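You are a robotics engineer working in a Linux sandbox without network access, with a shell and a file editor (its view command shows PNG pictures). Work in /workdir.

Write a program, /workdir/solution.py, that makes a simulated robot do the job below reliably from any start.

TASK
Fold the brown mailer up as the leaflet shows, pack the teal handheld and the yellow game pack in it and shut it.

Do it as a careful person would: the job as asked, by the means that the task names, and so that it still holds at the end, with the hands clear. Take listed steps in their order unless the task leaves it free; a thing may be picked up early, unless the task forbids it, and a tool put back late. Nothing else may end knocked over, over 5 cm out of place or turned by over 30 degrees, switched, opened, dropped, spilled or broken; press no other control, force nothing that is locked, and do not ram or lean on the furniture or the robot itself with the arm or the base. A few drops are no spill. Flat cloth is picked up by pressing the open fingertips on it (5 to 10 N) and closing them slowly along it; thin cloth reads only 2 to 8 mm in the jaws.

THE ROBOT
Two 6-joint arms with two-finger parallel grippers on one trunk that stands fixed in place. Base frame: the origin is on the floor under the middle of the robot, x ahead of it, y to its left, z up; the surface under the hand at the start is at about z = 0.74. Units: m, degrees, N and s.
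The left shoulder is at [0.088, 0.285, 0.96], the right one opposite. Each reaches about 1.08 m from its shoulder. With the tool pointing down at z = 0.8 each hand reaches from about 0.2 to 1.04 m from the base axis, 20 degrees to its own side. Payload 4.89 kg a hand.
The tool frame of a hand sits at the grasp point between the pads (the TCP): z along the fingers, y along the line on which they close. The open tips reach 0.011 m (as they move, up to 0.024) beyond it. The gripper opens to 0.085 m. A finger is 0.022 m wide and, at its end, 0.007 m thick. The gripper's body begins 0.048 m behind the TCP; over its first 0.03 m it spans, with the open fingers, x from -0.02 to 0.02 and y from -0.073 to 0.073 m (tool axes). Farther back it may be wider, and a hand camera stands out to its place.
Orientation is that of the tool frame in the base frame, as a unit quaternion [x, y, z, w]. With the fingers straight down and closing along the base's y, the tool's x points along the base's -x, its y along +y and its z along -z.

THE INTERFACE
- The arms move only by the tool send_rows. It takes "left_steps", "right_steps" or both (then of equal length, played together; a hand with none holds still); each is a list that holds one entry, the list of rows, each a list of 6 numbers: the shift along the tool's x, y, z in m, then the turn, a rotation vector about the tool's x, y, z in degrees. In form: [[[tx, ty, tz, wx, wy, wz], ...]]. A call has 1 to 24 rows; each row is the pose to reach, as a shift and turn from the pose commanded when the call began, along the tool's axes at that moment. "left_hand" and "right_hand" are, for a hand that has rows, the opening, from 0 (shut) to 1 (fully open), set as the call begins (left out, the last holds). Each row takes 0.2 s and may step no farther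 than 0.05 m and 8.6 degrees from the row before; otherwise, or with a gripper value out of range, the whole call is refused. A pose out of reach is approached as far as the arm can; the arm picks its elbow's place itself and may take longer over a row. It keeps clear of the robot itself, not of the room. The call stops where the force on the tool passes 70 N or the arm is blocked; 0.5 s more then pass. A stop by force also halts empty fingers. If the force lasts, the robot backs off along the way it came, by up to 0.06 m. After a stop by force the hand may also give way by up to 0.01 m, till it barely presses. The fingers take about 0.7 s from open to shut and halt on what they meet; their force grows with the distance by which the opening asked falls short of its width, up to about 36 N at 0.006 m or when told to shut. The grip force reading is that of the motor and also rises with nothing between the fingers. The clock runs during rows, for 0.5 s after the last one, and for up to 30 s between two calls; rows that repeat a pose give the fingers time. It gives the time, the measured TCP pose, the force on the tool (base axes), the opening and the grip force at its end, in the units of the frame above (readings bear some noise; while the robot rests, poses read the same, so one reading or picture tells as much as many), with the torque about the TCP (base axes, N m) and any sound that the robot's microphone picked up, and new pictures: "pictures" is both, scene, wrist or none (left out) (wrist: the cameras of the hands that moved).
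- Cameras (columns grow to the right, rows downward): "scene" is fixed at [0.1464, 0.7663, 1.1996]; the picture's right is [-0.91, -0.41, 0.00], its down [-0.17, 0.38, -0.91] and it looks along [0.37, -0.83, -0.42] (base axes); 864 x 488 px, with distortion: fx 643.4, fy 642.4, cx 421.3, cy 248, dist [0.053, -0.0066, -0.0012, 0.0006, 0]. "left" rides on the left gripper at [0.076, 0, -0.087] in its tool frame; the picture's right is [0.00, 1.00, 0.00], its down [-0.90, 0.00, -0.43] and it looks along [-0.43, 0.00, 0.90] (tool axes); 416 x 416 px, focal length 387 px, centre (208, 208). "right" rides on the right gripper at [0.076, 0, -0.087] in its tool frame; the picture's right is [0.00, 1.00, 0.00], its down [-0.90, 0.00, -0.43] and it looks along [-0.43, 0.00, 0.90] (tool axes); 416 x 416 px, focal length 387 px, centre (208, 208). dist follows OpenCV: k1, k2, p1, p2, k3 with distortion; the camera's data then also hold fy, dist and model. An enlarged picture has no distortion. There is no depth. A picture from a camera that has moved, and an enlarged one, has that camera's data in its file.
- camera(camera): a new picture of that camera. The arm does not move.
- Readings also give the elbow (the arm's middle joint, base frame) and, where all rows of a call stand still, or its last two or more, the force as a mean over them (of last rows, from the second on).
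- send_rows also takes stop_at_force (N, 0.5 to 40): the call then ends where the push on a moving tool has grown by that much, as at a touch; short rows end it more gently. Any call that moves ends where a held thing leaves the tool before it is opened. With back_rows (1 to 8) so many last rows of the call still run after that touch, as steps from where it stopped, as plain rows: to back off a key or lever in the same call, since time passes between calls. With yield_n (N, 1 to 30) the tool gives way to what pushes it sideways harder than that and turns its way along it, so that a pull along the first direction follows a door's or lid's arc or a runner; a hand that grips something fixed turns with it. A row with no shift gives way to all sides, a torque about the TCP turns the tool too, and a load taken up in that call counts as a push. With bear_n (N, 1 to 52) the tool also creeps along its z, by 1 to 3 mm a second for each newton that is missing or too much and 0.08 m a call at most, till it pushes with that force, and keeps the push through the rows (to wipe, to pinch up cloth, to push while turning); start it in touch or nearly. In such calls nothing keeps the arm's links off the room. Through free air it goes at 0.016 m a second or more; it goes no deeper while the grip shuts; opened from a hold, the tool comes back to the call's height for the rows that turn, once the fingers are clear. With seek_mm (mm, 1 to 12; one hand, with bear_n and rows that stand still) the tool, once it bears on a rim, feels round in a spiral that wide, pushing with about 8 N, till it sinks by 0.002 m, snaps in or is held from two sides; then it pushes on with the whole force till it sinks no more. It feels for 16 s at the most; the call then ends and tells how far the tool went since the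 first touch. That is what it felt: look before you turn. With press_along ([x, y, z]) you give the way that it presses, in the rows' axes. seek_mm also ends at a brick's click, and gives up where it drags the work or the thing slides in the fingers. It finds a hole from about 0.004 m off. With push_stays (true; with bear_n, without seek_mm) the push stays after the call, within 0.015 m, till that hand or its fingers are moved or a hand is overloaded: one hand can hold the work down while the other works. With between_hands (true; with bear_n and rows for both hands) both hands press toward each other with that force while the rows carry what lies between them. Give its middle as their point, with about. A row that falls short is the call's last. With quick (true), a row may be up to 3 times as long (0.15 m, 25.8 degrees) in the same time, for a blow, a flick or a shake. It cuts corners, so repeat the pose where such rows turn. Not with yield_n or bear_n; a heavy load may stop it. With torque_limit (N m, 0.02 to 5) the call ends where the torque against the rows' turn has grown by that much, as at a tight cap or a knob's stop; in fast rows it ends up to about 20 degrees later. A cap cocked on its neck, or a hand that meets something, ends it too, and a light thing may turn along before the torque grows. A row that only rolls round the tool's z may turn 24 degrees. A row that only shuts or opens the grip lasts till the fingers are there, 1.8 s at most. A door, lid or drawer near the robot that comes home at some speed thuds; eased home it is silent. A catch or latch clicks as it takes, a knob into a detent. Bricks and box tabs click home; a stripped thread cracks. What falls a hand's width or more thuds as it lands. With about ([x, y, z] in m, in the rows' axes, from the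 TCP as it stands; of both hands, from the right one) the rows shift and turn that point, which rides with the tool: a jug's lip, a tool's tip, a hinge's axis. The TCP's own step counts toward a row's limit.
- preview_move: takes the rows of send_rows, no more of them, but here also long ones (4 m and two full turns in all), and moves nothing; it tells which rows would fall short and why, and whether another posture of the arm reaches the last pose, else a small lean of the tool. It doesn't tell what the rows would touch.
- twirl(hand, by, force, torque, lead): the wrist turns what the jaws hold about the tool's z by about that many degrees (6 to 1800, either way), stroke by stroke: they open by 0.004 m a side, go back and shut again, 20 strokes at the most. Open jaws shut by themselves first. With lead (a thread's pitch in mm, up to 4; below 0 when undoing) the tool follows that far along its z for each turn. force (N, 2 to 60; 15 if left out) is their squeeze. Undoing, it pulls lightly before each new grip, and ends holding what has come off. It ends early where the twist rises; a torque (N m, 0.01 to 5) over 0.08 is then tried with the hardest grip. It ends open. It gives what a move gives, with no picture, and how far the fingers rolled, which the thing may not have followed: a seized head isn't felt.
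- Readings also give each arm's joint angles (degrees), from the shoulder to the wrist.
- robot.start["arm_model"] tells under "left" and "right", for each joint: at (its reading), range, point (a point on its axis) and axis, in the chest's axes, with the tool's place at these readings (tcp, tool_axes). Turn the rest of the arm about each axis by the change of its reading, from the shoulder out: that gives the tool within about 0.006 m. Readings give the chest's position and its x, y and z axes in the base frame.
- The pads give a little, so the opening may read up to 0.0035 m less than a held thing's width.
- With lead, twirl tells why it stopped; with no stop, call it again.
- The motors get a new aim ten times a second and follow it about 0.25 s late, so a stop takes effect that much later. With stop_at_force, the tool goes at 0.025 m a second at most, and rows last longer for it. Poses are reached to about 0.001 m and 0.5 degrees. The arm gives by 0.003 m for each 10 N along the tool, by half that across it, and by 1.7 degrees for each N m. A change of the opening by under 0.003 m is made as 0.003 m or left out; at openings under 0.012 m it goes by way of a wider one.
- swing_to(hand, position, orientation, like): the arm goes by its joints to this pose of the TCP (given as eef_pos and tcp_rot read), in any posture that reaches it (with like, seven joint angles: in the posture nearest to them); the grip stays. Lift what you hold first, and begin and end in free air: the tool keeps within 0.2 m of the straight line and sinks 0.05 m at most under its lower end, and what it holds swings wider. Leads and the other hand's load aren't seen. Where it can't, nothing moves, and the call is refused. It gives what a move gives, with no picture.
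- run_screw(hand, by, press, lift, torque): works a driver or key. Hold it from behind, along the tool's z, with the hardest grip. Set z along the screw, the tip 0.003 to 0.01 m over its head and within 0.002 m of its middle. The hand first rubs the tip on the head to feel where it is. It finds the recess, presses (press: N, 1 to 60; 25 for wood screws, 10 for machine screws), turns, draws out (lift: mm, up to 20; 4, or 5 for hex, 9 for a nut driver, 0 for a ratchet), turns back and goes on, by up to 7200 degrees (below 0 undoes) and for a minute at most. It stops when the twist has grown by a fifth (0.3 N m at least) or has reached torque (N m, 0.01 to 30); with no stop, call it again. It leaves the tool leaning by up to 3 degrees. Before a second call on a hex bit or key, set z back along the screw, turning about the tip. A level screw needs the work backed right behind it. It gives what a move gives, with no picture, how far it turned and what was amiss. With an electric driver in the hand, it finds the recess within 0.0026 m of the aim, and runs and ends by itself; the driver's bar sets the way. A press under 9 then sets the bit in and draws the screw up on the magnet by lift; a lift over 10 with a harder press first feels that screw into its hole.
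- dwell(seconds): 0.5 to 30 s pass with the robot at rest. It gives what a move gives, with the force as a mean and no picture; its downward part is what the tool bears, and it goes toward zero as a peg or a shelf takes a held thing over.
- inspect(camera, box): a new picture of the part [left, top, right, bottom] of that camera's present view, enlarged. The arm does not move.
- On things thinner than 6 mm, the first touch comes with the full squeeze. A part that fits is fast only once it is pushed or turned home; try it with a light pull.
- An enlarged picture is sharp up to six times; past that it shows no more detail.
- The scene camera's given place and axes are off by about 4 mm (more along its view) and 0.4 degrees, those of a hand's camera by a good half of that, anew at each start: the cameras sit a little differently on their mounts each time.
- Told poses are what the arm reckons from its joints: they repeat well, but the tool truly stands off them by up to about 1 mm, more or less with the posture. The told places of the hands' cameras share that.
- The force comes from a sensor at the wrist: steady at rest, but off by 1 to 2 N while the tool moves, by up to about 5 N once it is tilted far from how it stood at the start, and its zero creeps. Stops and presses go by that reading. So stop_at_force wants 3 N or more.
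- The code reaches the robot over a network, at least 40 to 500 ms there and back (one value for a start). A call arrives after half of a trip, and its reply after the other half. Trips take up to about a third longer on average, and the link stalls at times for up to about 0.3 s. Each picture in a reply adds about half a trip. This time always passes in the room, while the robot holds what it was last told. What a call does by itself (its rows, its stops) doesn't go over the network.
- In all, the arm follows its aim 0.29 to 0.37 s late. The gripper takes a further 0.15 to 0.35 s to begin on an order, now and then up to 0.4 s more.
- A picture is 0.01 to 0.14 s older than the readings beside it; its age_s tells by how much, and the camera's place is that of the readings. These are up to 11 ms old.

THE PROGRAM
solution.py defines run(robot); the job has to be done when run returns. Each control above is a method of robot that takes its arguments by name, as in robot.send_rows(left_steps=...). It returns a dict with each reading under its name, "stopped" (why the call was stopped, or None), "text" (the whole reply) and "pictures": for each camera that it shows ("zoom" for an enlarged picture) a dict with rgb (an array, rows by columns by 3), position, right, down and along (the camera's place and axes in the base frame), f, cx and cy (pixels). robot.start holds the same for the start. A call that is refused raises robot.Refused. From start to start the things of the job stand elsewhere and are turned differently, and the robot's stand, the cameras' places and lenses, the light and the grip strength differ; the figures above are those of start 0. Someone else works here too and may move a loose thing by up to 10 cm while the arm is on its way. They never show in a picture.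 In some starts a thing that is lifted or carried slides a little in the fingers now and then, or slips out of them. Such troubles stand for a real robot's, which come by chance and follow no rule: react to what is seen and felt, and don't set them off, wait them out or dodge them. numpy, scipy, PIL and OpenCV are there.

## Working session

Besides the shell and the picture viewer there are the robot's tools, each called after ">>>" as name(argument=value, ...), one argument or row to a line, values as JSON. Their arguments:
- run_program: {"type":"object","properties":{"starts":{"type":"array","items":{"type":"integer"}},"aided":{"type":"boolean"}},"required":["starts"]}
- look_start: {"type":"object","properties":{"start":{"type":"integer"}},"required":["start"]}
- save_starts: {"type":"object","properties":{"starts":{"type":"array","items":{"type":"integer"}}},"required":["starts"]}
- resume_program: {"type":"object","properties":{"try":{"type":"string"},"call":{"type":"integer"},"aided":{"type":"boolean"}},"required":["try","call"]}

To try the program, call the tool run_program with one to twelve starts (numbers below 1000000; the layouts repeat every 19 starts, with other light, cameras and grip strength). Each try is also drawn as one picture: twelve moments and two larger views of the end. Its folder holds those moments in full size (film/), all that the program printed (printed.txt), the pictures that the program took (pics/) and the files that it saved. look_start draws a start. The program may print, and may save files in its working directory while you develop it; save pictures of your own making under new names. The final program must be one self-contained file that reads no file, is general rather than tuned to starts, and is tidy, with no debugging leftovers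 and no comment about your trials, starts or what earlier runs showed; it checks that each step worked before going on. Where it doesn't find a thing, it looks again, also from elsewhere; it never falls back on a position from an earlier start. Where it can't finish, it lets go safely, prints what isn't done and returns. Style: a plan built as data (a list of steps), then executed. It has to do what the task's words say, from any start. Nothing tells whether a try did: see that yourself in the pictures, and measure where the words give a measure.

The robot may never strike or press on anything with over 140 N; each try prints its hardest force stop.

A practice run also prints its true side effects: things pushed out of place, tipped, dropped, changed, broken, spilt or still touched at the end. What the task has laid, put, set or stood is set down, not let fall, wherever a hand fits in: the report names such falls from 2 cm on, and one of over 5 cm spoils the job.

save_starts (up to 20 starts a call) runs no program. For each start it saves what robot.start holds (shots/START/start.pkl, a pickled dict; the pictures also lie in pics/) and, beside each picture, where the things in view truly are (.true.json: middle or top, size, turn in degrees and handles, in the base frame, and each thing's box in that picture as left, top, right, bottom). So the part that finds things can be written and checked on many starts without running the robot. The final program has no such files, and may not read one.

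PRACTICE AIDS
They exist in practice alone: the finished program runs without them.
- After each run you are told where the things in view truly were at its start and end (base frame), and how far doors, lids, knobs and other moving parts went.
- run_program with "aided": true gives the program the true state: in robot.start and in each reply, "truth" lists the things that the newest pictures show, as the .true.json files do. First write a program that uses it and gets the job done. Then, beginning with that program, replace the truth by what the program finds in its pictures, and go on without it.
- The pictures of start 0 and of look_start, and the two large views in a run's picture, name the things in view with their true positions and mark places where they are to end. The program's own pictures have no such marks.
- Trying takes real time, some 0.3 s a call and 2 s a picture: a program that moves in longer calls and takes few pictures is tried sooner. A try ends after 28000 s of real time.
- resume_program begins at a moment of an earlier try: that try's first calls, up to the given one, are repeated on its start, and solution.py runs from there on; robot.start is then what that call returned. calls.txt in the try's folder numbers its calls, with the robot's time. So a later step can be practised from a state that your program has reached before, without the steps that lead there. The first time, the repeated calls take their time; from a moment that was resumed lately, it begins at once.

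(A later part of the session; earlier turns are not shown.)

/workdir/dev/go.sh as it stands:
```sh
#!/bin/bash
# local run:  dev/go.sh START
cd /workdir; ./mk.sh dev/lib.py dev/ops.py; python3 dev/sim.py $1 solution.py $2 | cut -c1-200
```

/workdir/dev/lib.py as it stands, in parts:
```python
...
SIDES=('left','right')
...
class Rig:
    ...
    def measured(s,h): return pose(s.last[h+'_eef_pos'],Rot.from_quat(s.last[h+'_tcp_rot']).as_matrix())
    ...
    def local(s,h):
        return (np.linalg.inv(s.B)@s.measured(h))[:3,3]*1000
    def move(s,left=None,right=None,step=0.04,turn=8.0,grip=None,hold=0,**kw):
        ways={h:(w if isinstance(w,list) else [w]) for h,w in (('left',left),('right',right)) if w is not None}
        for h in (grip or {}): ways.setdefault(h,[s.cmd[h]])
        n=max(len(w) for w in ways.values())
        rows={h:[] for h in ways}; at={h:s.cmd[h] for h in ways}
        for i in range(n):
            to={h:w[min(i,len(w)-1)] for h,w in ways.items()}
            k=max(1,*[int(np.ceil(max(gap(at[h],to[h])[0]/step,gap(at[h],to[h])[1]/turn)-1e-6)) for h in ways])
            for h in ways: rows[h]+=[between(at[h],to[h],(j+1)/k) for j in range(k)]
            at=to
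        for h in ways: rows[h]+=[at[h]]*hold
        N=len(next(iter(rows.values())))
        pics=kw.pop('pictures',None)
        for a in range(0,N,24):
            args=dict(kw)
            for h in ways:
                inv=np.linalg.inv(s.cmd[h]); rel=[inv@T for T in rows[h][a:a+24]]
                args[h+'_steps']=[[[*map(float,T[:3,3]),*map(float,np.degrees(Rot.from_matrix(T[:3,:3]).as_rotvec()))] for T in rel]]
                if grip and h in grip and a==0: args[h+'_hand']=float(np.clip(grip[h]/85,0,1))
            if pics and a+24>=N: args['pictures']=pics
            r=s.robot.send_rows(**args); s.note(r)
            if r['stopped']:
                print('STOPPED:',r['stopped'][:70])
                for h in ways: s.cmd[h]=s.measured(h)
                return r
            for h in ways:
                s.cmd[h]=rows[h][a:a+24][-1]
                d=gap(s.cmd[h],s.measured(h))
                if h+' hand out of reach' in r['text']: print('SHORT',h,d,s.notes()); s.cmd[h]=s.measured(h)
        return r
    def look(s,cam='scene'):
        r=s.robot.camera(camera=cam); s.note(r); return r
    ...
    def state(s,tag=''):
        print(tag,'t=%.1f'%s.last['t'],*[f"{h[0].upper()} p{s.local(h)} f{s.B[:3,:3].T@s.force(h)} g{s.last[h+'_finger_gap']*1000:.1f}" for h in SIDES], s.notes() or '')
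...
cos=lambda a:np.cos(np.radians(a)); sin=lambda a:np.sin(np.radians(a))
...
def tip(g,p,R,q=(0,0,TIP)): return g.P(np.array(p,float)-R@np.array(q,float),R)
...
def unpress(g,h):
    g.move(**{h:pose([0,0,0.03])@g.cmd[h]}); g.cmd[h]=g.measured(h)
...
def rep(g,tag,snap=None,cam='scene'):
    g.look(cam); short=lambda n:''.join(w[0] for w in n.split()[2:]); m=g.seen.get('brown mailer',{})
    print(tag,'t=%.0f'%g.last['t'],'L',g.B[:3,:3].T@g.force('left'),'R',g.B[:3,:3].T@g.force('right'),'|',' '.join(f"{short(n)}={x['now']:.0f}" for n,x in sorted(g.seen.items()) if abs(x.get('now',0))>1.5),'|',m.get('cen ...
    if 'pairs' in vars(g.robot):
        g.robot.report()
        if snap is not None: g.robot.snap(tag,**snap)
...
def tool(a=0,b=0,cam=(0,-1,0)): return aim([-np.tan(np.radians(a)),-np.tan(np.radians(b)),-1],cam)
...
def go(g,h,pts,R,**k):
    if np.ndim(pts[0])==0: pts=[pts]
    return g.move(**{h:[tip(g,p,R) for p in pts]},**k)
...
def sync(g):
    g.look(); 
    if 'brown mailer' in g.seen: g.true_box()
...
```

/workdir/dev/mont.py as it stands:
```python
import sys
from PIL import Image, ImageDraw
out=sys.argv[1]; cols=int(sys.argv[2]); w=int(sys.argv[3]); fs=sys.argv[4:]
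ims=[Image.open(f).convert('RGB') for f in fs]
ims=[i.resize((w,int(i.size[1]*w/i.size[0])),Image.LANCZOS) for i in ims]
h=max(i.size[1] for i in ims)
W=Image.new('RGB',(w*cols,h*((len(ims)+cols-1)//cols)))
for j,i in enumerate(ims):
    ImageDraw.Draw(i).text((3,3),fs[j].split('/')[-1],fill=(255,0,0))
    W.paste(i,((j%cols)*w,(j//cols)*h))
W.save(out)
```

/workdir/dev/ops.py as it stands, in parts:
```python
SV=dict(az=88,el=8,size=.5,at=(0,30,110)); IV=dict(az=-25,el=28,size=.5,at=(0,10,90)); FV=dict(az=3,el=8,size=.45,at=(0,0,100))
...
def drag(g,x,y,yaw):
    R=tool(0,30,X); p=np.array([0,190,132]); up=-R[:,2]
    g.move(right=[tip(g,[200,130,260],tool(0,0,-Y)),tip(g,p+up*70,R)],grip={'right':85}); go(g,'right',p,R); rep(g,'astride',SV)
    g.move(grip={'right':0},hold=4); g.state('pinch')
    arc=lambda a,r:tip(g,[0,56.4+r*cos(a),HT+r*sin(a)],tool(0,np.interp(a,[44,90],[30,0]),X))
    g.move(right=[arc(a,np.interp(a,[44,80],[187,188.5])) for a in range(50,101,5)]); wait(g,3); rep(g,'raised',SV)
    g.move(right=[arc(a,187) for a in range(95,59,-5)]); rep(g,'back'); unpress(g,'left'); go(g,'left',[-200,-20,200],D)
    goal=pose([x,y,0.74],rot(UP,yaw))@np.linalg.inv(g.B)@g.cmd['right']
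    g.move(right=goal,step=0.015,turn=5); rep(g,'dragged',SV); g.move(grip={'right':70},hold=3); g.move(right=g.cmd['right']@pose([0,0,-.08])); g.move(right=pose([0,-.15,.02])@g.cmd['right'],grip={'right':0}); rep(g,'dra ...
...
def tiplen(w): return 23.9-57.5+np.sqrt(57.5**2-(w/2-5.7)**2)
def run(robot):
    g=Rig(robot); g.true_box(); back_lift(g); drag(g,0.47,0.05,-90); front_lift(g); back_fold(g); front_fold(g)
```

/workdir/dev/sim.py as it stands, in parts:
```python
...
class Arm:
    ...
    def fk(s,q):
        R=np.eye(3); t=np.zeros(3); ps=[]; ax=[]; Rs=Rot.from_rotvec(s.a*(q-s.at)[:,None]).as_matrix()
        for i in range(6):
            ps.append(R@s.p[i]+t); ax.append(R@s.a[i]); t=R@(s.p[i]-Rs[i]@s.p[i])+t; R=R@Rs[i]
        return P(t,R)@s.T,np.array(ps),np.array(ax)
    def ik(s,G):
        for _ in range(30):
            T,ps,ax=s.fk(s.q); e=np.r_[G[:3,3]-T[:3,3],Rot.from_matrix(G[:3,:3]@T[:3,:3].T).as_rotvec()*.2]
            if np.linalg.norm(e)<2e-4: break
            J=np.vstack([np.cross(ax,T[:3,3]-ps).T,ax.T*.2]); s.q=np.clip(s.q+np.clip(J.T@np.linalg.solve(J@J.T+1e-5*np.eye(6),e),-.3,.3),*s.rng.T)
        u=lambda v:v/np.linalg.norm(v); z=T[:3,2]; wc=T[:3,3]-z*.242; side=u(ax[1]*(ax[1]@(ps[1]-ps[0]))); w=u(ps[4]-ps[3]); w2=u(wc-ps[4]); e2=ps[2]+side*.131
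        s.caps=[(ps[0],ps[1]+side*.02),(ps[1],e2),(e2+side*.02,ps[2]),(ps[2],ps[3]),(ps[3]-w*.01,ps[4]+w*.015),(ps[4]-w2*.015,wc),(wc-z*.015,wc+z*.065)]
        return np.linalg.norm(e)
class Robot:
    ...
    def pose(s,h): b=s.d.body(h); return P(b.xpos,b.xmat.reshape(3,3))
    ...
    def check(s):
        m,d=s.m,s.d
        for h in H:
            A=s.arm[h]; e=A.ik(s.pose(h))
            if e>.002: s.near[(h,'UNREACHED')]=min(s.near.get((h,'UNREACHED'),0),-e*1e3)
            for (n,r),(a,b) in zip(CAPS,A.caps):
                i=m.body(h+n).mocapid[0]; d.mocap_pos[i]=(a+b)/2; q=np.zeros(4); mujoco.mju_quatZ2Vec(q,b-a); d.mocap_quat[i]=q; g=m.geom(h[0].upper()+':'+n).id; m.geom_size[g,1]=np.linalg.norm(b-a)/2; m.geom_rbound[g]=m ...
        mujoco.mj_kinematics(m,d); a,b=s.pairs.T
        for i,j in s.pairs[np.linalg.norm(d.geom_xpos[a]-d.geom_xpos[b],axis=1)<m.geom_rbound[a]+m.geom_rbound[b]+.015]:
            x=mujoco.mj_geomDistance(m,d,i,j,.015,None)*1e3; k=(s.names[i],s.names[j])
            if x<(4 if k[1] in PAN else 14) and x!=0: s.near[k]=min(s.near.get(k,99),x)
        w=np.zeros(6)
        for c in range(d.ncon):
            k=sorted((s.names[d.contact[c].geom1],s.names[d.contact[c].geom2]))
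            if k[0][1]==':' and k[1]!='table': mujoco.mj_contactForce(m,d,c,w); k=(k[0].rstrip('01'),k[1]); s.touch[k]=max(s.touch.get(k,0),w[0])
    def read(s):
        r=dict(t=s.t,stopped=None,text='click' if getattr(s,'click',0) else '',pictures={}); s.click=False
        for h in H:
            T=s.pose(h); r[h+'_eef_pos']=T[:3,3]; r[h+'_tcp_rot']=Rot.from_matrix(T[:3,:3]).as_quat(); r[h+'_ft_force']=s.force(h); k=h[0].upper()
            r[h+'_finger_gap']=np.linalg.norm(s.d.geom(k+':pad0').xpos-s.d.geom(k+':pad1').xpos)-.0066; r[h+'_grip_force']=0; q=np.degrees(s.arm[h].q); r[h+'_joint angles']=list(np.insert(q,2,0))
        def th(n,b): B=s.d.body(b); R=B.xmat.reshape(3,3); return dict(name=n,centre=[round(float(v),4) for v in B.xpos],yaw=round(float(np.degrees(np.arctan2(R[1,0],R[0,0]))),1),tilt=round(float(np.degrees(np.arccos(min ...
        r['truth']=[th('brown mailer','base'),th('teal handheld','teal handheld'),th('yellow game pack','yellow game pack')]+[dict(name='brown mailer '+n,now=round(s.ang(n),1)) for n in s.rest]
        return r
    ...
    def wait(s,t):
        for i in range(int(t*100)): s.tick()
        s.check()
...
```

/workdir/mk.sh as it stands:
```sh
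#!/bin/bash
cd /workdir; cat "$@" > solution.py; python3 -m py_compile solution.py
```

```bash
cd /workdir && python3 - <<'E'
s=open('dev/sim.py').read()
s=s.replace('''        for _ in range(30):
            T,ps,ax=s.fk(s.q)''','''        s.q=getattr(s,'good',s.q).copy()
        for _ in range(30):
            T,ps,ax=s.fk(s.q)''').replace("1e-5*np.eye(6),e),-.3,.3),*s.rng.T)","2e-4*np.eye(6),e),-.2,.2),*s.rng.T)\n        if np.linalg.norm(e)<2e-3 and s.q[2]>.25: s.good=s.q.copy()")
s=s.replace("            if e>.002:","            if A.q[2]<.45: s.near[(h,'ELBOW')]=min(s.near.get((h,'ELBOW'),99),np.degrees(A.q[2]))\n            if e>.002:")
open('dev/sim.py','w').write(s)
s=open('dev/ops.py').read()
a=s.index("    R=tool(0,30,X); p="); b=s.index("    goal=pose([x,y")
s=s[:a]+'''    R=tool(0,0,X)
    g.move(right=[tip(g,[200,130,260],tool(0,0,-Y)),tip(g,[0,205,210],R)],grip={'right':85}); go(g,'right',[[0,205,122],[0,170,135],[0,135,155]],R,step=0.02); rep(g,'astride',SV)
    g.move(grip={'right':0},hold=4); g.state('pinch'); rep(g,'pinch',SV)
    p=g.local('right')-[0,56.4,TIP+HT]; r0=np.hypot(p[1],p[2])
    arc=lambda a,r:tip(g,[0,56.4+r*cos(a),HT+r*sin(a)],R)
    g.move(right=[arc(a,np.interp(a,[63,85],[r0,r0+2])) for a in range(65,101,5)]); wait(g,3); rep(g,'raised',SV)
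    g.move(right=[arc(a,r0) for a in range(95,59,-5)]); rep(g,'back'); unpress(g,'left'); go(g,'left',[-200,-20,200],D)
'''+s[b:]
s=s.replace("drag(g,0.47,0.05,-90)","drag(g,0.46,0.03,-90)")
open('dev/ops.py','w').write(s)
s=open('dev/lib.py').read()
s=s.replace("s.cmd[h]=s.measured(h)\n        return r\n    def look","s.cmd[h]=s.measured(h); raise RuntimeError('short')\n        return r\n    def look")
open('dev/lib.py','w').write(s)
E
dev/go.sh 4 | sed -n '9,40p'
```

```text
free t=29 L [-2.3 -0.8 40.3] R [0. 0. 0.] | bw=39 l=15 | [0.4899, 0.0891, 0.7412] -95.1 0.0
   touch: L:pad>b=29 R:back>tf=2 | peak 63 3
astride t=38 L [-2.4 -0.8 41.9] R [-0.   1.1  0.9] | bw=43 l=19 | [0.49, 0.0893, 0.7412] -94.3 0.0
   touch: L:pad>b=26 R:pad>tf=1 | peak 66 3
pinch t=39.5 L p[-13.9 -28.   22.8] f[ 0.3  1.5 41.3] g-4.2 R p[  0.1 134.8 178.1] f[ 0.7 -1.7 -7.5] g1.9 ['']
pinch t=40 L [ 0.3  1.6 40.9] R [ 0.8 -1.7 -7.4] | bw=48 l=21 tf=20 | [0.4901, 0.0891, 0.7411] -94.3 0.1
   near: R:link~tuck flap=0
   touch: L:pad>b=23 R:pad>tf=44 R:link>tf=0 | peak 55 16
raised t=45 L [-3.7 -0.5 40.8] R [ 4.6  1.9 -7.6] | bw=88 l=19 tf=-16 | [0.4899, 0.0903, 0.7412] -94.4 0.1
   near: R:link~tuck flap=1
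   touch: L:pad>b=21 R:pad>tf=45 | peak 49 22
back t=47 L [-1.6 -0.3 40.9] R [-2.3  3.4  6. ] | bw=45 l=21 tf=23 | [0.4901, 0.0897, 0.7412] -94.5 0.0
   near: R:link~tuck flap=1
   touch: L:pad>b=20 R:pad>tf=45 | peak 51 18
dragged t=51 L [0. 0. 0.] R [-1.1  2.5  5.3] | bw=43 l=29 tf=19 | [0.4681, 0.0335, 0.7419] -90.0 0.5
   near: R:link~tuck flap=2
   touch: R:pad>tf=35 | peak 41 19
drag t=55 L [0. 0. 0.] R [0. 0. 0.] | bw=44 l=16 tf=10 | [0.4591, 0.0333, 0.7415] -90.0 0.1
   near: R:link~tuck flap=-0
   touch: R:link>tf=1 | peak 0 13
front t=69 L [-1.5  5.7 41.6] R [ -0.5 -13.8  11.1] | bw=44 fw=48 l=15 tf=9 | [0.4601, 0.0317, 0.7411] -90.0 0.1
   touch: L:pad>b=28 L:back>b=8 R:pad>fw=11 | peak 48 29
B2 start t=81 L [-1.8 -0.9 40.3] R [0. 0. 0.] | bw=45 fw=20 l=15 tf=9 | [0.4592, 0.0307, 0.7411] -89.8 0.1
   touch: L:back>b=3 L:pad>b=37 | peak 56 18
B2 a t=84 L [-0.3 -0.3 40. ] R [-0.2  1.  -0.4] | bw=56 fw=20 l=22 tf=9 | [0.4592, 0.0304, 0.7411] -89.7 0.1
   near: R:coupler~tuck flap=-0 R:driver~lid=-0 R:driver~tuck flap=-0 R:coupler~lid=0
   touch: L:pad>b=38 R:driver>tf=0 R:driver>l=1 | peak 41 3
B2 b t=93 L [-0.1 -3.5 40.6] R [ 0.1  2.4 10.6] | bw=137 fw=20 lbe=-2 l=-31 rbe=-2 tf=9 | [0.4589, 0.0305, 0.7411] -89.7 0.1
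   near: L:block~lid=-0 R:driver~lid=-0 R:coupler~lid=1 L:block~left lid wing=2
   touch: L:pad>b=39 R:driver>l=2 R:back>bw=4 R:back>l=1 R:pad>bw=10 L:block>l=2 | peak 45 16
B2 c t=96 L [-0.2 -0.6 40.5] R [0. 0. 0.] | bw=82 fw=20 l=-18 tf=9 | [0.4593, 0.0304, 0.7411] -89.7 0.1
   near: R:driver~lid=-0 L:block~lid=0 R:coupler~lid=0 R:driver~tuck flap=1 R:coupler~tuck flap=2 L:block~left lid wing=3
```

>>> resume_program(
  try="020_start4",
  call=1,
  aided=true,
)

```text
start 4: the program ran to its end; ended at 134 s after 68 calls; force stops 1, the hardest at 70 N; side effects: none; picture: runs/021_start4/film.png
truly, at the start (base frame, m): brown mailer middle [0.49, 0.09, 0.741], turned -96.0 degrees; teal handheld middle [0.609, -0.185, 0.749], turned 32.0 degrees; brown mailer inside top [0.494, 0.09, 0.743], turned -96.0 degrees; yellow game pack middle [0.657, 0.272, 0.748], turned -140.0 degrees; yellow cloth middle [0.69, -0.363, 0.756], its own corners [[0.665, -0.295, 0.741], [0.614, -0.378, 0.741], [0.744, -0.483, 0.741], [0.784, -0.305, 0.741]], 34% lying open; brown mailer right lid wing middle [0.649, -0.034, 0.741], turned to 0.0 degrees (shut 90.0, open 0.0); brown mailer right back ear middle [0.561, -0.036, 0.741], turned to 0.0 degrees (shut 90.0, open 0.0); brown mailer right inner wall middle [0.469, -0.1, 0.741], turned to 0.0 degrees (shut 90.0, open 0.0); mailer leaflet middle [0.927, -0.043, 0.873], turned -97.0 degrees; brown mailer right wall top middle [0.473, -0.068, 0.741], turned to 0.0 degrees (shut 90.0, open 0.0); brown mailer left inner wall middle [0.51, 0.279, 0.741], turned to 0.0 degrees (shut 90.0, open 0.0); brown mailer right outer wall middle [0.476, -0.035, 0.741], turned to -0.0 degrees (shut 90.0, open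 0.0); brown mailer left wall top middle [0.507, 0.247, 0.741], turned to 0.0 degrees (shut 90.0, open 0.0); brown mailer left back ear middle [0.586, 0.198, 0.741], turned to 0.0 degrees (shut 90.0, open 0.0); brown mailer left lid wing middle [0.671, 0.177, 0.741], turned to 0.0 degrees (shut 90.0, open 0.0); brown mailer left outer wall middle [0.503, 0.215, 0.741], turned to -0.0 degrees (shut 90.0, open 0.0)
truly, at the end (base frame, m): brown mailer middle [0.471, 0.032, 0.741], turned -91.0 degrees; teal handheld middle [0.609, -0.185, 0.749], turned 32.0 degrees; brown mailer inside top [0.475, 0.032, 0.743], turned -91.0 degrees; yellow game pack middle [0.657, 0.272, 0.748], turned -140.0 degrees; brown mailer back wall middle [0.535, 0.031, 0.77], turned to 75.0 degrees (shut 90.0, open 0.0); brown mailer front wall middle [0.409, 0.032, 0.77], turned to 79.9 degrees (shut 90.0, open 0.0); brown mailer lid middle [0.561, 0.03, 0.85], turned to -4.9 degrees (shut 90.0, open 0.0); brown mailer right back ear middle [0.533, -0.087, 0.769], turned to -0.4 degrees (shut 90.0, open 0.0); brown mailer right outer wall middle [0.469, -0.094, 0.742], turned to 0.1 degrees (shut 90.0, open 0.0); brown mailer left outer wall middle [0.472, 0.157, 0.742], turned to 0.1 degrees (shut 90.0, open 0.0); brown mailer right front ear middle [0.407, -0.085, 0.769], turned to -1.0 degrees (shut 90.0, open 0.0); brown mailer left front ear middle [0.41, 0.15, 0.769], turned to -1.0 degrees (shut 90.0, open 0.0); brown mailer right lid wing middle [0.56, -0.076, 0.851], turned to -0.0 degrees (shut 90.0, open 0.0); brown mailer left lid wing middle [0.563, 0.137, 0.851], turned to -0.0 degrees (shut 90.0, open 0.0); brown mailer right wall top middle [0.469, -0.127, 0.742], turned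 to -0.0 degrees (shut 90.0, open 0.0); brown mailer left wall top middle [0.473, 0.19, 0.742], turned to -0.0 degrees (shut 90.0, open 0.0)
truly, parts that move: brown mailer right lid wing turns from 90 (shut) to 0 (open) degrees: 0 at the start, 0 to 0 on the way, -0 at the end; brown mailer right back ear turns from 90 (shut) to 0 (open) degrees: 0 at the start, -0.4 to 0 on the way, -0.4 at the end; brown mailer right inner wall turns from 90 (shut) to 0 (open) degrees: 0 at the start, 0 to 0 on the way, -0 at the end; brown mailer right wall top turns from 90 (shut) to 0 (open) degrees: 0 at the start, 0 to 0 on the way, -0 at the end; brown mailer left inner wall turns from 90 (shut) to 0 (open) degrees: 0 at the start, 0 to 0 on the way, -0 at the end; brown mailer right outer wall turns from 90 (shut) to 0 (open) degrees: -0 at the start, -0 to 0.4 on the way, 0.1 at the end; brown mailer left wall top turns from 90 (shut) to 0 (open) degrees: 0 at the start, 0 to 0 on the way, -0 at the end; brown mailer left back ear turns from 90 (shut) to 0 (open) degrees: 0 at the start, -0.4 to 0 on the way, -0.4 at the end
p1 t=15 L [ 0.1 -8.3 40.1] R [1.6 6.7 3. ] | bw=2 l=33 tf=9 | [0.49, 0.09, 0.741] -96.0 0
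free t=16 L [ 0.5 -7.7 39.6] R [ 0.9 -0.8  0.6] |  | [0.49, 0.09, 0.741] -96.0 0
under t=23 L [ 0.5 -8.1 40.1] R [ 1.5 -1.1 -0.3] | l=14 | [0.49, 0.09, 0.741] -96.0 0
p2 t=30 L [ 0.5 -7.7 39.9] R [ 1.3 -0.9  1.3] | bw=74 l=29 | [0.49, 0.09, 0.741] -96.0 0
free t=34 L [ 0.5 -7.1 39.7] R [ 1.7 -1.  -1.1] | bw=36 l=14 | [0.49, 0.09, 0.741] -96.0 0
astride t=43 L [ 0.4 -7.1 39.5] R [ 0.1  0.3 -0.9] | bw=44 l=17 | [0.49, 0.09, 0.741] -96.0 0
pinch t=46.3 L p[-13.7 -27.3  23.5] f[ 0.4 -6.3 39.4] g0.0 R p[ -0.3 133.8 178.7] f[ 2.4 -2.2 -0.1] g2.9 
pinch t=46 L [ 0.4 -6.3 39.4] R [ 2.4 -2.2 -0.1] | bw=50 l=20 tf=20 | [0.49, 0.09, 0.741] -96.0 0
raised t=52 L [ 0.1 -7.  39.9] R [ 1.5  3.  -8. ] | bw=92 l=12 tf=-13 | [0.49, 0.09, 0.742] -96.0 0
back t=55 L [ 0.1 -6.7 39.9] R [ 1.1 -3.8 -2.8] | bw=49 l=17 tf=23 | [0.49, 0.09, 0.741] -96.0 0
dragged t=59 L [ 0.1  0.8 -0.8] R [-2.7  0.4  3.5] | bw=47 l=22 tf=20 | [0.467, 0.033, 0.742] -91.0 0
drag t=65 L [ 0.8  0.1 -0.5] R [-0.1 -0.4  0.1] | bw=47 l=14 tf=9 | [0.47, 0.032, 0.741] -91.0 0
front t=79 L [-0.7 -6.1 40.3] R [ -0.4 -12.    4.8] | bw=47 fw=46 l=14 | [0.47, 0.032, 0.741] -91.0 0
STOPPED: stopped in row 20 (right hand): the force on the tool passed its limit
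B2 start t=90 L [-0.3 -3.2 38.4] R [ 3.5  0.5 -0.9] | bw=47 fw=18 l=14 | [0.471, 0.032, 0.741] -91.0 0
B2 a t=96 L [-0.3 -2.7 41.4] R [2.7 1.  0.2] | bw=59 fw=18 l=17 tf=8 | [0.471, 0.032, 0.742] -91.0 0
B2 b t=105 L [-0.7 -4.8 41.2] R [ 3.8 11.   3.8] | bw=134 fw=18 l=-23 tf=8 | [0.47, 0.032, 0.741] -91.0 0
B2 c t=109 L [-0.5 -1.7 40.1] R [ 3.6  0.7 -0.5] | bw=75 fw=18 l=-5 | [0.47, 0.032, 0.741] -91.0 0
STOPPED: stopped in row 1 (right hand): the arm was blocked (hand on something 
F2 t=129 L [-1.8 -5.4 39.9] R [-0.9 -4.4  5.4] | bw=75 fw=137 lfe=-4 l=-5 rfe=-4 tf=8 | [0.471, 0.032, 0.741] -91.0 0
F2 free t=133 L [-1.9 -5.6 39.8] R [-0.8 -1.9  0.2] | bw=75 fw=80 l=-5 | [0.471, 0.032, 0.741] -91.0 0
```

View /workdir/runs/021_start4/film.png

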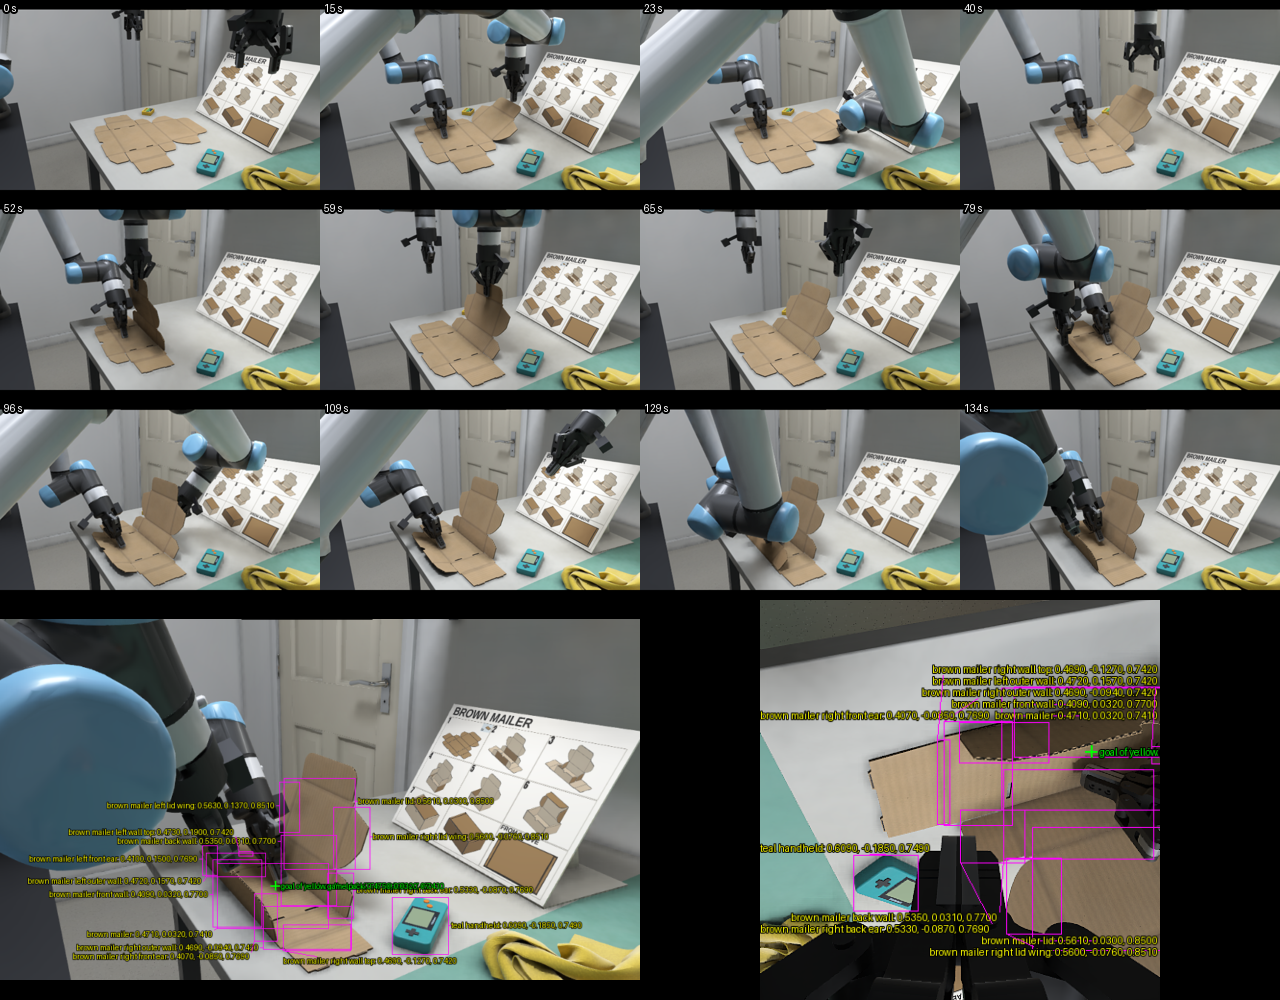

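```bash
cd /workdir && sed -n '44,70p' runs/021_start4/calls.txt | cut -c1-200; ls runs/021_start4/ runs/021_start4/film
```

```text
44 76.7 s send_rows
45 79.3 s send_rows
46 79.4 s camera
47 82.4 s send_rows
48 83.3 s send_rows
49 87.7 s send_rows
50 88.6 s send_rows
51 90.3 s send_rows
52 90.3 s camera
53 95.6 s send_rows
54 95.6 s camera
55 98.5 s send_rows
56 105.1 s dwell
57 105.2 s camera
58 109.1 s send_rows
59 109.1 s camera
60 110.1 s send_rows
61 115.6 s send_rows
62 116.5 s send_rows
63 118.2 s send_rows
64 122.3 s send_rows
65 128.8 s dwell
66 128.9 s camera
67 132.9 s send_rows
68 132.9 s camera
69 134.0 s send_rows
runs/021_start4/:
calls.txt
film
film.png
pics
printed.txt
solution.py

runs/021_start4/film:
00_0s.png
01_15s.png
02_23s.png
03_40s.png
04_52s.png
05_59s.png
06_65s.png
07_79s.png
08_96s.png
09_109s.png
10_129s.png
11_134s.png
```

```bash
cd /workdir && python3 - <<'E'
s=open('dev/lib.py').read()
s=s.replace("print('STOPPED:',r['stopped'][:70])","print('STOPPED:',r['stopped'],'rows',N,a); s.state(); print({h:r[h+'_joint angles'] for h in SIDES}); s.look()")
open('dev/lib.py','w').write(s)
s=open('dev/ops.py').read()
s=s[:s.index("def run(robot)")]
open('dev/ops.py','w').write(s)
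open('r.sh','w').write('''#!/bin/bash
# r.sh "body of run"
cd /workdir; cat dev/lib.py dev/ops.py > solution.py; echo "
def run(robot):
    g=Rig(robot); sync(g); $1" >> solution.py; python3 -m py_compile solution.py
''')
open('l.sh','w').write('''#!/bin/bash
# l.sh START "body" [pose]
cd /workdir; cat dev/lib.py dev/ops.py > tmp/loc.py; echo "
def run(robot):
    g=Rig(robot); sync(g); $2" >> tmp/loc.py; python3 dev/sim.py $1 tmp/loc.py $3 | cut -c1-200
''')
E
chmod +x r.sh l.sh; ./r.sh "back_fold(g); front_fold(g)"
```

```text
(no output)
```

>>> resume_program(
  try="021_start4",
  call=48,
  aided=true,
)

```text
start 4: the program ran to its end; ended at 133 s after 24 calls; force stops 0; side effects: none; picture: runs/022_start4/film.png
truly, at the start (base frame, m): brown mailer middle [0.49, 0.09, 0.741], turned -96.0 degrees; teal handheld middle [0.609, -0.185, 0.749], turned 32.0 degrees; brown mailer inside top [0.494, 0.09, 0.743], turned -96.0 degrees; yellow game pack middle [0.657, 0.272, 0.748], turned -140.0 degrees; yellow cloth middle [0.69, -0.363, 0.756], its own corners [[0.665, -0.295, 0.741], [0.614, -0.378, 0.741], [0.744, -0.483, 0.741], [0.784, -0.305, 0.741]], 34% lying open; brown mailer right lid wing middle [0.649, -0.034, 0.741], turned to 0.0 degrees (shut 90.0, open 0.0); brown mailer right back ear middle [0.561, -0.036, 0.741], turned to 0.0 degrees (shut 90.0, open 0.0); brown mailer right inner wall middle [0.469, -0.1, 0.741], turned to 0.0 degrees (shut 90.0, open 0.0); mailer leaflet middle [0.927, -0.043, 0.873], turned -97.0 degrees; brown mailer right wall top middle [0.473, -0.068, 0.741], turned to 0.0 degrees (shut 90.0, open 0.0); brown mailer left inner wall middle [0.51, 0.279, 0.741], turned to 0.0 degrees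 (shut 90.0, open 0.0); brown mailer right outer wall middle [0.476, -0.035, 0.741], turned to -0.0 degrees (shut 90.0, open 0.0); brown mailer left wall top middle [0.507, 0.247, 0.741], turned to 0.0 degrees (shut 90.0, open 0.0); brown mailer left back ear middle [0.586, 0.198, 0.741], turned to 0.0 degrees (shut 90.0, open 0.0); brown mailer left lid wing middle [0.671, 0.177, 0.741], turned to 0.0 degrees (shut 90.0, open 0.0); brown mailer left outer wall middle [0.503, 0.215, 0.741], turned to -0.0 degrees (shut 90.0, open 0.0)
truly, at the end (base frame, m): brown mailer middle [0.471, 0.032, 0.741], turned -91.0 degrees; teal handheld middle [0.609, -0.185, 0.749], turned 32.0 degrees; brown mailer inside top [0.475, 0.032, 0.743], turned -91.0 degrees; yellow game pack middle [0.657, 0.272, 0.748], turned -140.0 degrees; brown mailer back wall middle [0.536, 0.031, 0.77], turned to 74.0 degrees (shut 90.0, open 0.0); brown mailer front wall middle [0.41, 0.032, 0.77], turned to 80.9 degrees (shut 90.0, open 0.0); brown mailer lid middle [0.562, 0.03, 0.85], turned to -3.8 degrees (shut 90.0, open 0.0); brown mailer right back ear middle [0.534, -0.087, 0.769], turned to -0.2 degrees (shut 90.0, open 0.0); brown mailer right outer wall middle [0.469, -0.094, 0.742], turned to 0.0 degrees (shut 90.0, open 0.0); brown mailer left outer wall middle [0.472, 0.157, 0.742], turned to 0.1 degrees (shut 90.0, open 0.0); brown mailer right front ear middle [0.408, -0.085, 0.769], turned to -0.8 degrees (shut 90.0, open 0.0); brown mailer left front ear middle [0.411, 0.15, 0.769], turned to -0.8 degrees (shut 90.0, open 0.0); brown mailer right lid wing middle [0.561, -0.076, 0.851], turned to -0.0 degrees (shut 90.0, open 0.0); brown mailer left lid wing middle [0.564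, 0.137, 0.851], turned to -0.0 degrees (shut 90.0, open 0.0); brown mailer right wall top middle [0.469, -0.127, 0.742], turned to -0.0 degrees (shut 90.0, open 0.0); brown mailer left wall top middle [0.473, 0.19, 0.742], turned to -0.0 degrees (shut 90.0, open 0.0)
truly, parts that move: brown mailer right lid wing turns from 90 (shut) to 0 (open) degrees: 0 at the start, 0 to 0 on the way, -0 at the end; brown mailer right back ear turns from 90 (shut) to 0 (open) degrees: 0 at the start, -0.2 to 0 on the way, -0.2 at the end; brown mailer right inner wall turns from 90 (shut) to 0 (open) degrees: 0 at the start, 0 to 0 on the way, -0 at the end; brown mailer right wall top turns from 90 (shut) to 0 (open) degrees: 0 at the start, 0 to 0 on the way, -0 at the end; brown mailer left inner wall turns from 90 (shut) to 0 (open) degrees: 0 at the start, 0 to 0 on the way, -0 at the end; brown mailer right outer wall turns from 90 (shut) to 0 (open) degrees: -0 at the start, -0 to 0.4 on the way, 0 at the end; brown mailer left wall top turns from 90 (shut) to 0 (open) degrees: 0 at the start, 0 to 0 on the way, -0 at the end; brown mailer left back ear turns from 90 (shut) to 0 (open) degrees: 0 at the start, -0.2 to 0 on the way, -0.2 at the end
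STOPPED: stopped in row 20 (right hand): the arm was blocked (hand on something outside); the commanded pose is now the measured one rows 25 0
 t=88.4 L p[-13.8 -48.   60.1] f[-0.6 -0.6 -0.1] g0.0 R p[205.9 201.6 283.1] f[ 3.8  4.3 -1.6] g0.0 ['the right wrist leant on something, up to 86 N', 'hardest press of base, trunk or arm so far: 81 N', 'stops so far: 1']
{'left': [16.9, 27.9, 0.0, 140.3, 192.5, 61.1, 26.0], 'right': [4.1, 41.6, 0.0, 49.4, 56.9, 74.4, -83.1]}
B2 start t=91 L [-0.4 -3.2 40.2] R [ 3.9  0.4 -0.7] | bw=47 fw=18 l=14 | [0.471, 0.032, 0.741] -91.0 0
B2 a t=96 L [-0.5 -3.3 40.6] R [ 2.9  0.8 -0.7] | bw=59 fw=18 l=17 tf=8 | [0.471, 0.032, 0.742] -91.0 0
B2 b t=105 L [-0.9 -4.7 40.9] R [ 4.2 10.5  3.4] | bw=133 fw=18 l=-22 tf=8 | [0.47, 0.032, 0.741] -91.0 0
B2 c t=109 L [-0.4 -2.1 39.6] R [ 3.8  0.8 -1. ] | bw=74 fw=18 l=-4 | [0.47, 0.032, 0.741] -91.0 0
STOPPED: stopped in row 1 (right hand): the arm was blocked (hand on something outside); the commanded pose is now the measured one rows 1 0
 t=110.4 L p[-14.9 -46.5  38.3] f[-0.2 -0.5 -0.2] g0.0 R p[202.3 210.9 275.2] f[ 3.5  0.9 -0.9] g0.0 ['the right wrist leant on something, up to 70 N', 'hardest press of base, trunk or arm so far: 81 N', 'stops so far: 2']
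{'left': [17.0, 32.2, 0.0, 140.0, 196.4, 61.5, 26.5], 'right': [4.5, 44.7, 0.0, 45.2, 54.2, 74.9, -85.6]}
F2 t=129 L [-1.9 -5.3 40.1] R [-1.5 -6.4  4.7] | bw=74 fw=138 lfe=-8 l=-4 rfe=-8 tf=8 | [0.471, 0.032, 0.741] -91.0 0
F2 free t=132 L [-2.5 -4.9 39.8] R [-1.2 -0.9  2. ] | bw=74 fw=81 l=-4 | [0.471, 0.032, 0.741] -91.0 0
```

```bash
cd /workdir && ls runs/022_start4/pics | grep png; python3 dev/mont.py tmp/m.png 2 800 $(ls runs/022_start4/pics/*scene.png | sed -n '3p;8p')
```

```text
062_scene.png
065_scene.png
068_scene.png
070_scene.png
074_scene.png
076_scene.png
078_scene.png
086_scene.png
088_scene.png
```

View /workdir/tmp/m.png

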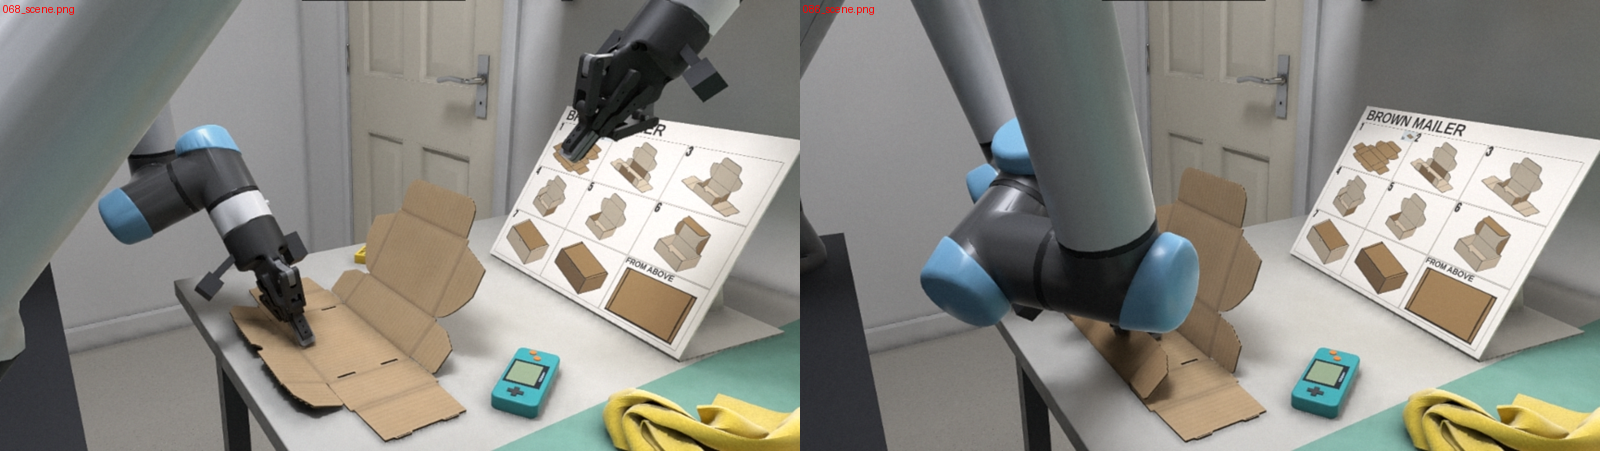

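```bash
cd /workdir && ./r.sh "
    for h,s in (('right',-1),('left',1)):
        g.move(**{h:pose([0.36,s*0.2,1.0],D@rot(Y,0) if 0 else aim([0,0,-1],[-1,0,0]))})
        g.move(**{h:pose([0.45,s*0.2,1.05],rot(Y,-55)@aim([0,0,-1],[-1,0,0]))},pictures='wrist')
        g.move(**{h:pose([0.50,s*0.2,1.15],rot(Y,-75)@aim([0,0,-1],[-1,0,0]))},pictures='wrist')
" ; sed -i 's/sync(g); $//' solution.py; python3 - <<'E'
s=open('/workdir/solution.py').read()
s=s.replace("g=Rig(robot); sync(g); \n","g=Rig(robot)\n"); open('/workdir/solution.py','w').write(s)
E
tail -7 solution.py; python3 -m py_compile solution.py; python3 dev/mont.py tmp/m.png 5 380 shots/{0..18}/pics/000_scene.png
```

```text
def run(robot):
    g=Rig(robot); 
    for h,s in (('right',-1),('left',1)):
        g.move(**{h:pose([0.36,s*0.2,1.0],D@rot(Y,0) if 0 else aim([0,0,-1],[-1,0,0]))})
        g.move(**{h:pose([0.45,s*0.2,1.05],rot(Y,-55)@aim([0,0,-1],[-1,0,0]))},pictures='wrist')
        g.move(**{h:pose([0.50,s*0.2,1.15],rot(Y,-75)@aim([0,0,-1],[-1,0,0]))},pictures='wrist')
```

View /workdir/tmp/m.png

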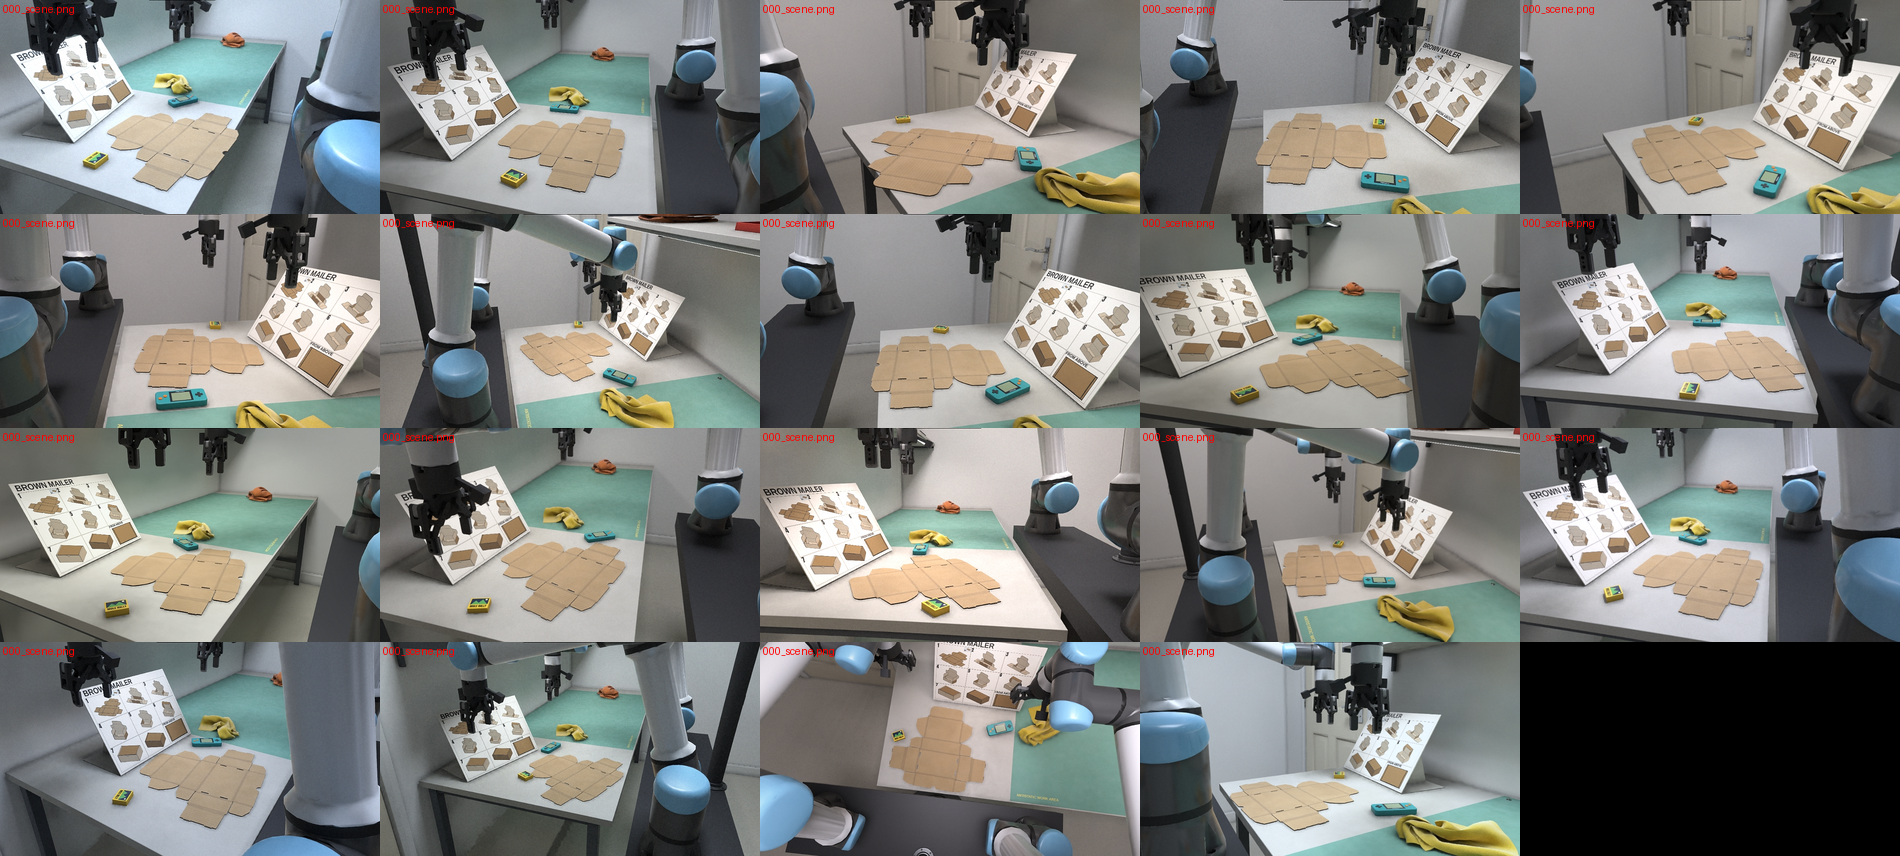

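>>> run_program(
  starts=[4],
)

```text
start 4: the program ran to its end; ended at 12 s after 6 calls; force stops 0; side effects: none; picture: runs/023_start4/film.png
truly, at the start (base frame, m): brown mailer middle [0.49, 0.09, 0.741], turned -96.0 degrees; teal handheld middle [0.609, -0.185, 0.749], turned 32.0 degrees; brown mailer inside top [0.494, 0.09, 0.743], turned -96.0 degrees; yellow game pack middle [0.657, 0.272, 0.748], turned -140.0 degrees; yellow cloth middle [0.69, -0.363, 0.756], its own corners [[0.665, -0.295, 0.741], [0.614, -0.378, 0.741], [0.744, -0.483, 0.741], [0.784, -0.305, 0.741]], 34% lying open; brown mailer right lid wing middle [0.649, -0.034, 0.741], turned to 0.0 degrees (shut 90.0, open 0.0); brown mailer right back ear middle [0.561, -0.036, 0.741], turned to 0.0 degrees (shut 90.0, open 0.0); brown mailer right inner wall middle [0.469, -0.1, 0.741], turned to 0.0 degrees (shut 90.0, open 0.0); mailer leaflet middle [0.927, -0.043, 0.873], turned -97.0 degrees; brown mailer right wall top middle [0.473, -0.068, 0.741], turned to 0.0 degrees (shut 90.0, open 0.0); brown mailer left inner wall middle [0.51, 0.279, 0.741], turned to 0.0 degrees (shut 90.0, open 0.0); brown mailer right outer wall middle [0.476, -0.035, 0.741], turned to -0.0 degrees (shut 90.0, open 0.0); brown mailer left wall top middle [0.507, 0.247, 0.741], turned to 0.0 degrees (shut 90.0, open 0.0); brown mailer left back ear middle [0.586, 0.198, 0.741], turned to 0.0 degrees (shut 90.0, open 0.0); brown mailer left lid wing middle [0.671, 0.177, 0.741], turned to 0.0 degrees (shut 90.0, open 0.0); brown mailer left outer wall middle [0.503, 0.215, 0.741], turned to -0.0 degrees (shut 90.0, open 0.0)
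truly, at the end (base frame, m): brown mailer middle [0.49, 0.09, 0.741], turned -96.0 degrees; teal handheld middle [0.609, -0.185, 0.749], turned 32.0 degrees; brown mailer inside top [0.494, 0.09, 0.743], turned -96.0 degrees; yellow game pack middle [0.657, 0.272, 0.748], turned -140.0 degrees; brown mailer left outer wall middle [0.503, 0.215, 0.741], turned to -0.0 degrees (shut 90.0, open 0.0); brown mailer left wall top middle [0.507, 0.247, 0.741], turned to 0.0 degrees (shut 90.0, open 0.0); brown mailer left inner wall middle [0.51, 0.279, 0.741], turned to 0.0 degrees (shut 90.0, open 0.0); brown mailer left front ear middle [0.418, 0.216, 0.741], turned to -0.0 degrees (shut 90.0, open 0.0); brown mailer left back ear middle [0.586, 0.198, 0.741], turned to 0.0 degrees (shut 90.0, open 0.0); brown mailer right inner wall middle [0.469, -0.1, 0.741], turned to 0.0 degrees (shut 90.0, open 0.0); brown mailer right wall top middle [0.473, -0.068, 0.741], turned to 0.0 degrees (shut 90.0, open 0.0); brown mailer front wall middle [0.404, 0.099, 0.741], turned to 0.0 degrees (shut 90.0, open 0.0); brown mailer back wall middle [0.575, 0.081, 0.741], turned to -0.0 degrees (shut 90.0, open 0.0); brown mailer right outer wall middle [0.476, -0.035, 0.741], turned to -0.0 degrees (shut 90.0, open 0.0); brown mailer left lid wing middle [0.671, 0.177, 0.741], turned to 0.0 degrees (shut 90.0, open 0.0); brown mailer right back ear middle [0.561, -0.036, 0.741], turned to 0.0 degrees (shut 90.0, open 0.0)
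truly, parts that move: brown mailer right lid wing turns from 90 (shut) to 0 (open) degrees: 0 at the start, 0 to 0 on the way, 0 at the end; brown mailer right back ear turns from 90 (shut) to 0 (open) degrees: 0 at the start, 0 to 0 on the way, 0 at the end; brown mailer right inner wall turns from 90 (shut) to 0 (open) degrees: 0 at the start, 0 to 0 on the way, 0 at the end; brown mailer right wall top turns from 90 (shut) to 0 (open) degrees: 0 at the start, 0 to 0 on the way, 0 at the end; brown mailer left inner wall turns from 90 (shut) to 0 (open) degrees: 0 at the start, 0 to 0 on the way, 0 at the end; brown mailer right outer wall turns from 90 (shut) to 0 (open) degrees: -0 at the start, -0 to -0 on the way, -0 at the end; brown mailer left wall top turns from 90 (shut) to 0 (open) degrees: 0 at the start, 0 to 0 on the way, 0 at the end; brown mailer left back ear turns from 90 (shut) to 0 (open) degrees: 0 at the start, 0 to 0 on the way, 0 at the end
```

```bash
cd /workdir && ls runs/023_start4/pics | grep png; python3 dev/mont.py tmp/m.png 4 416 $(ls runs/023_start4/pics/*png | grep -v 000_)
```

```text
000_left.png
000_right.png
000_scene.png
002_right.png
003_right.png
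006_left.png
007_left.png
```

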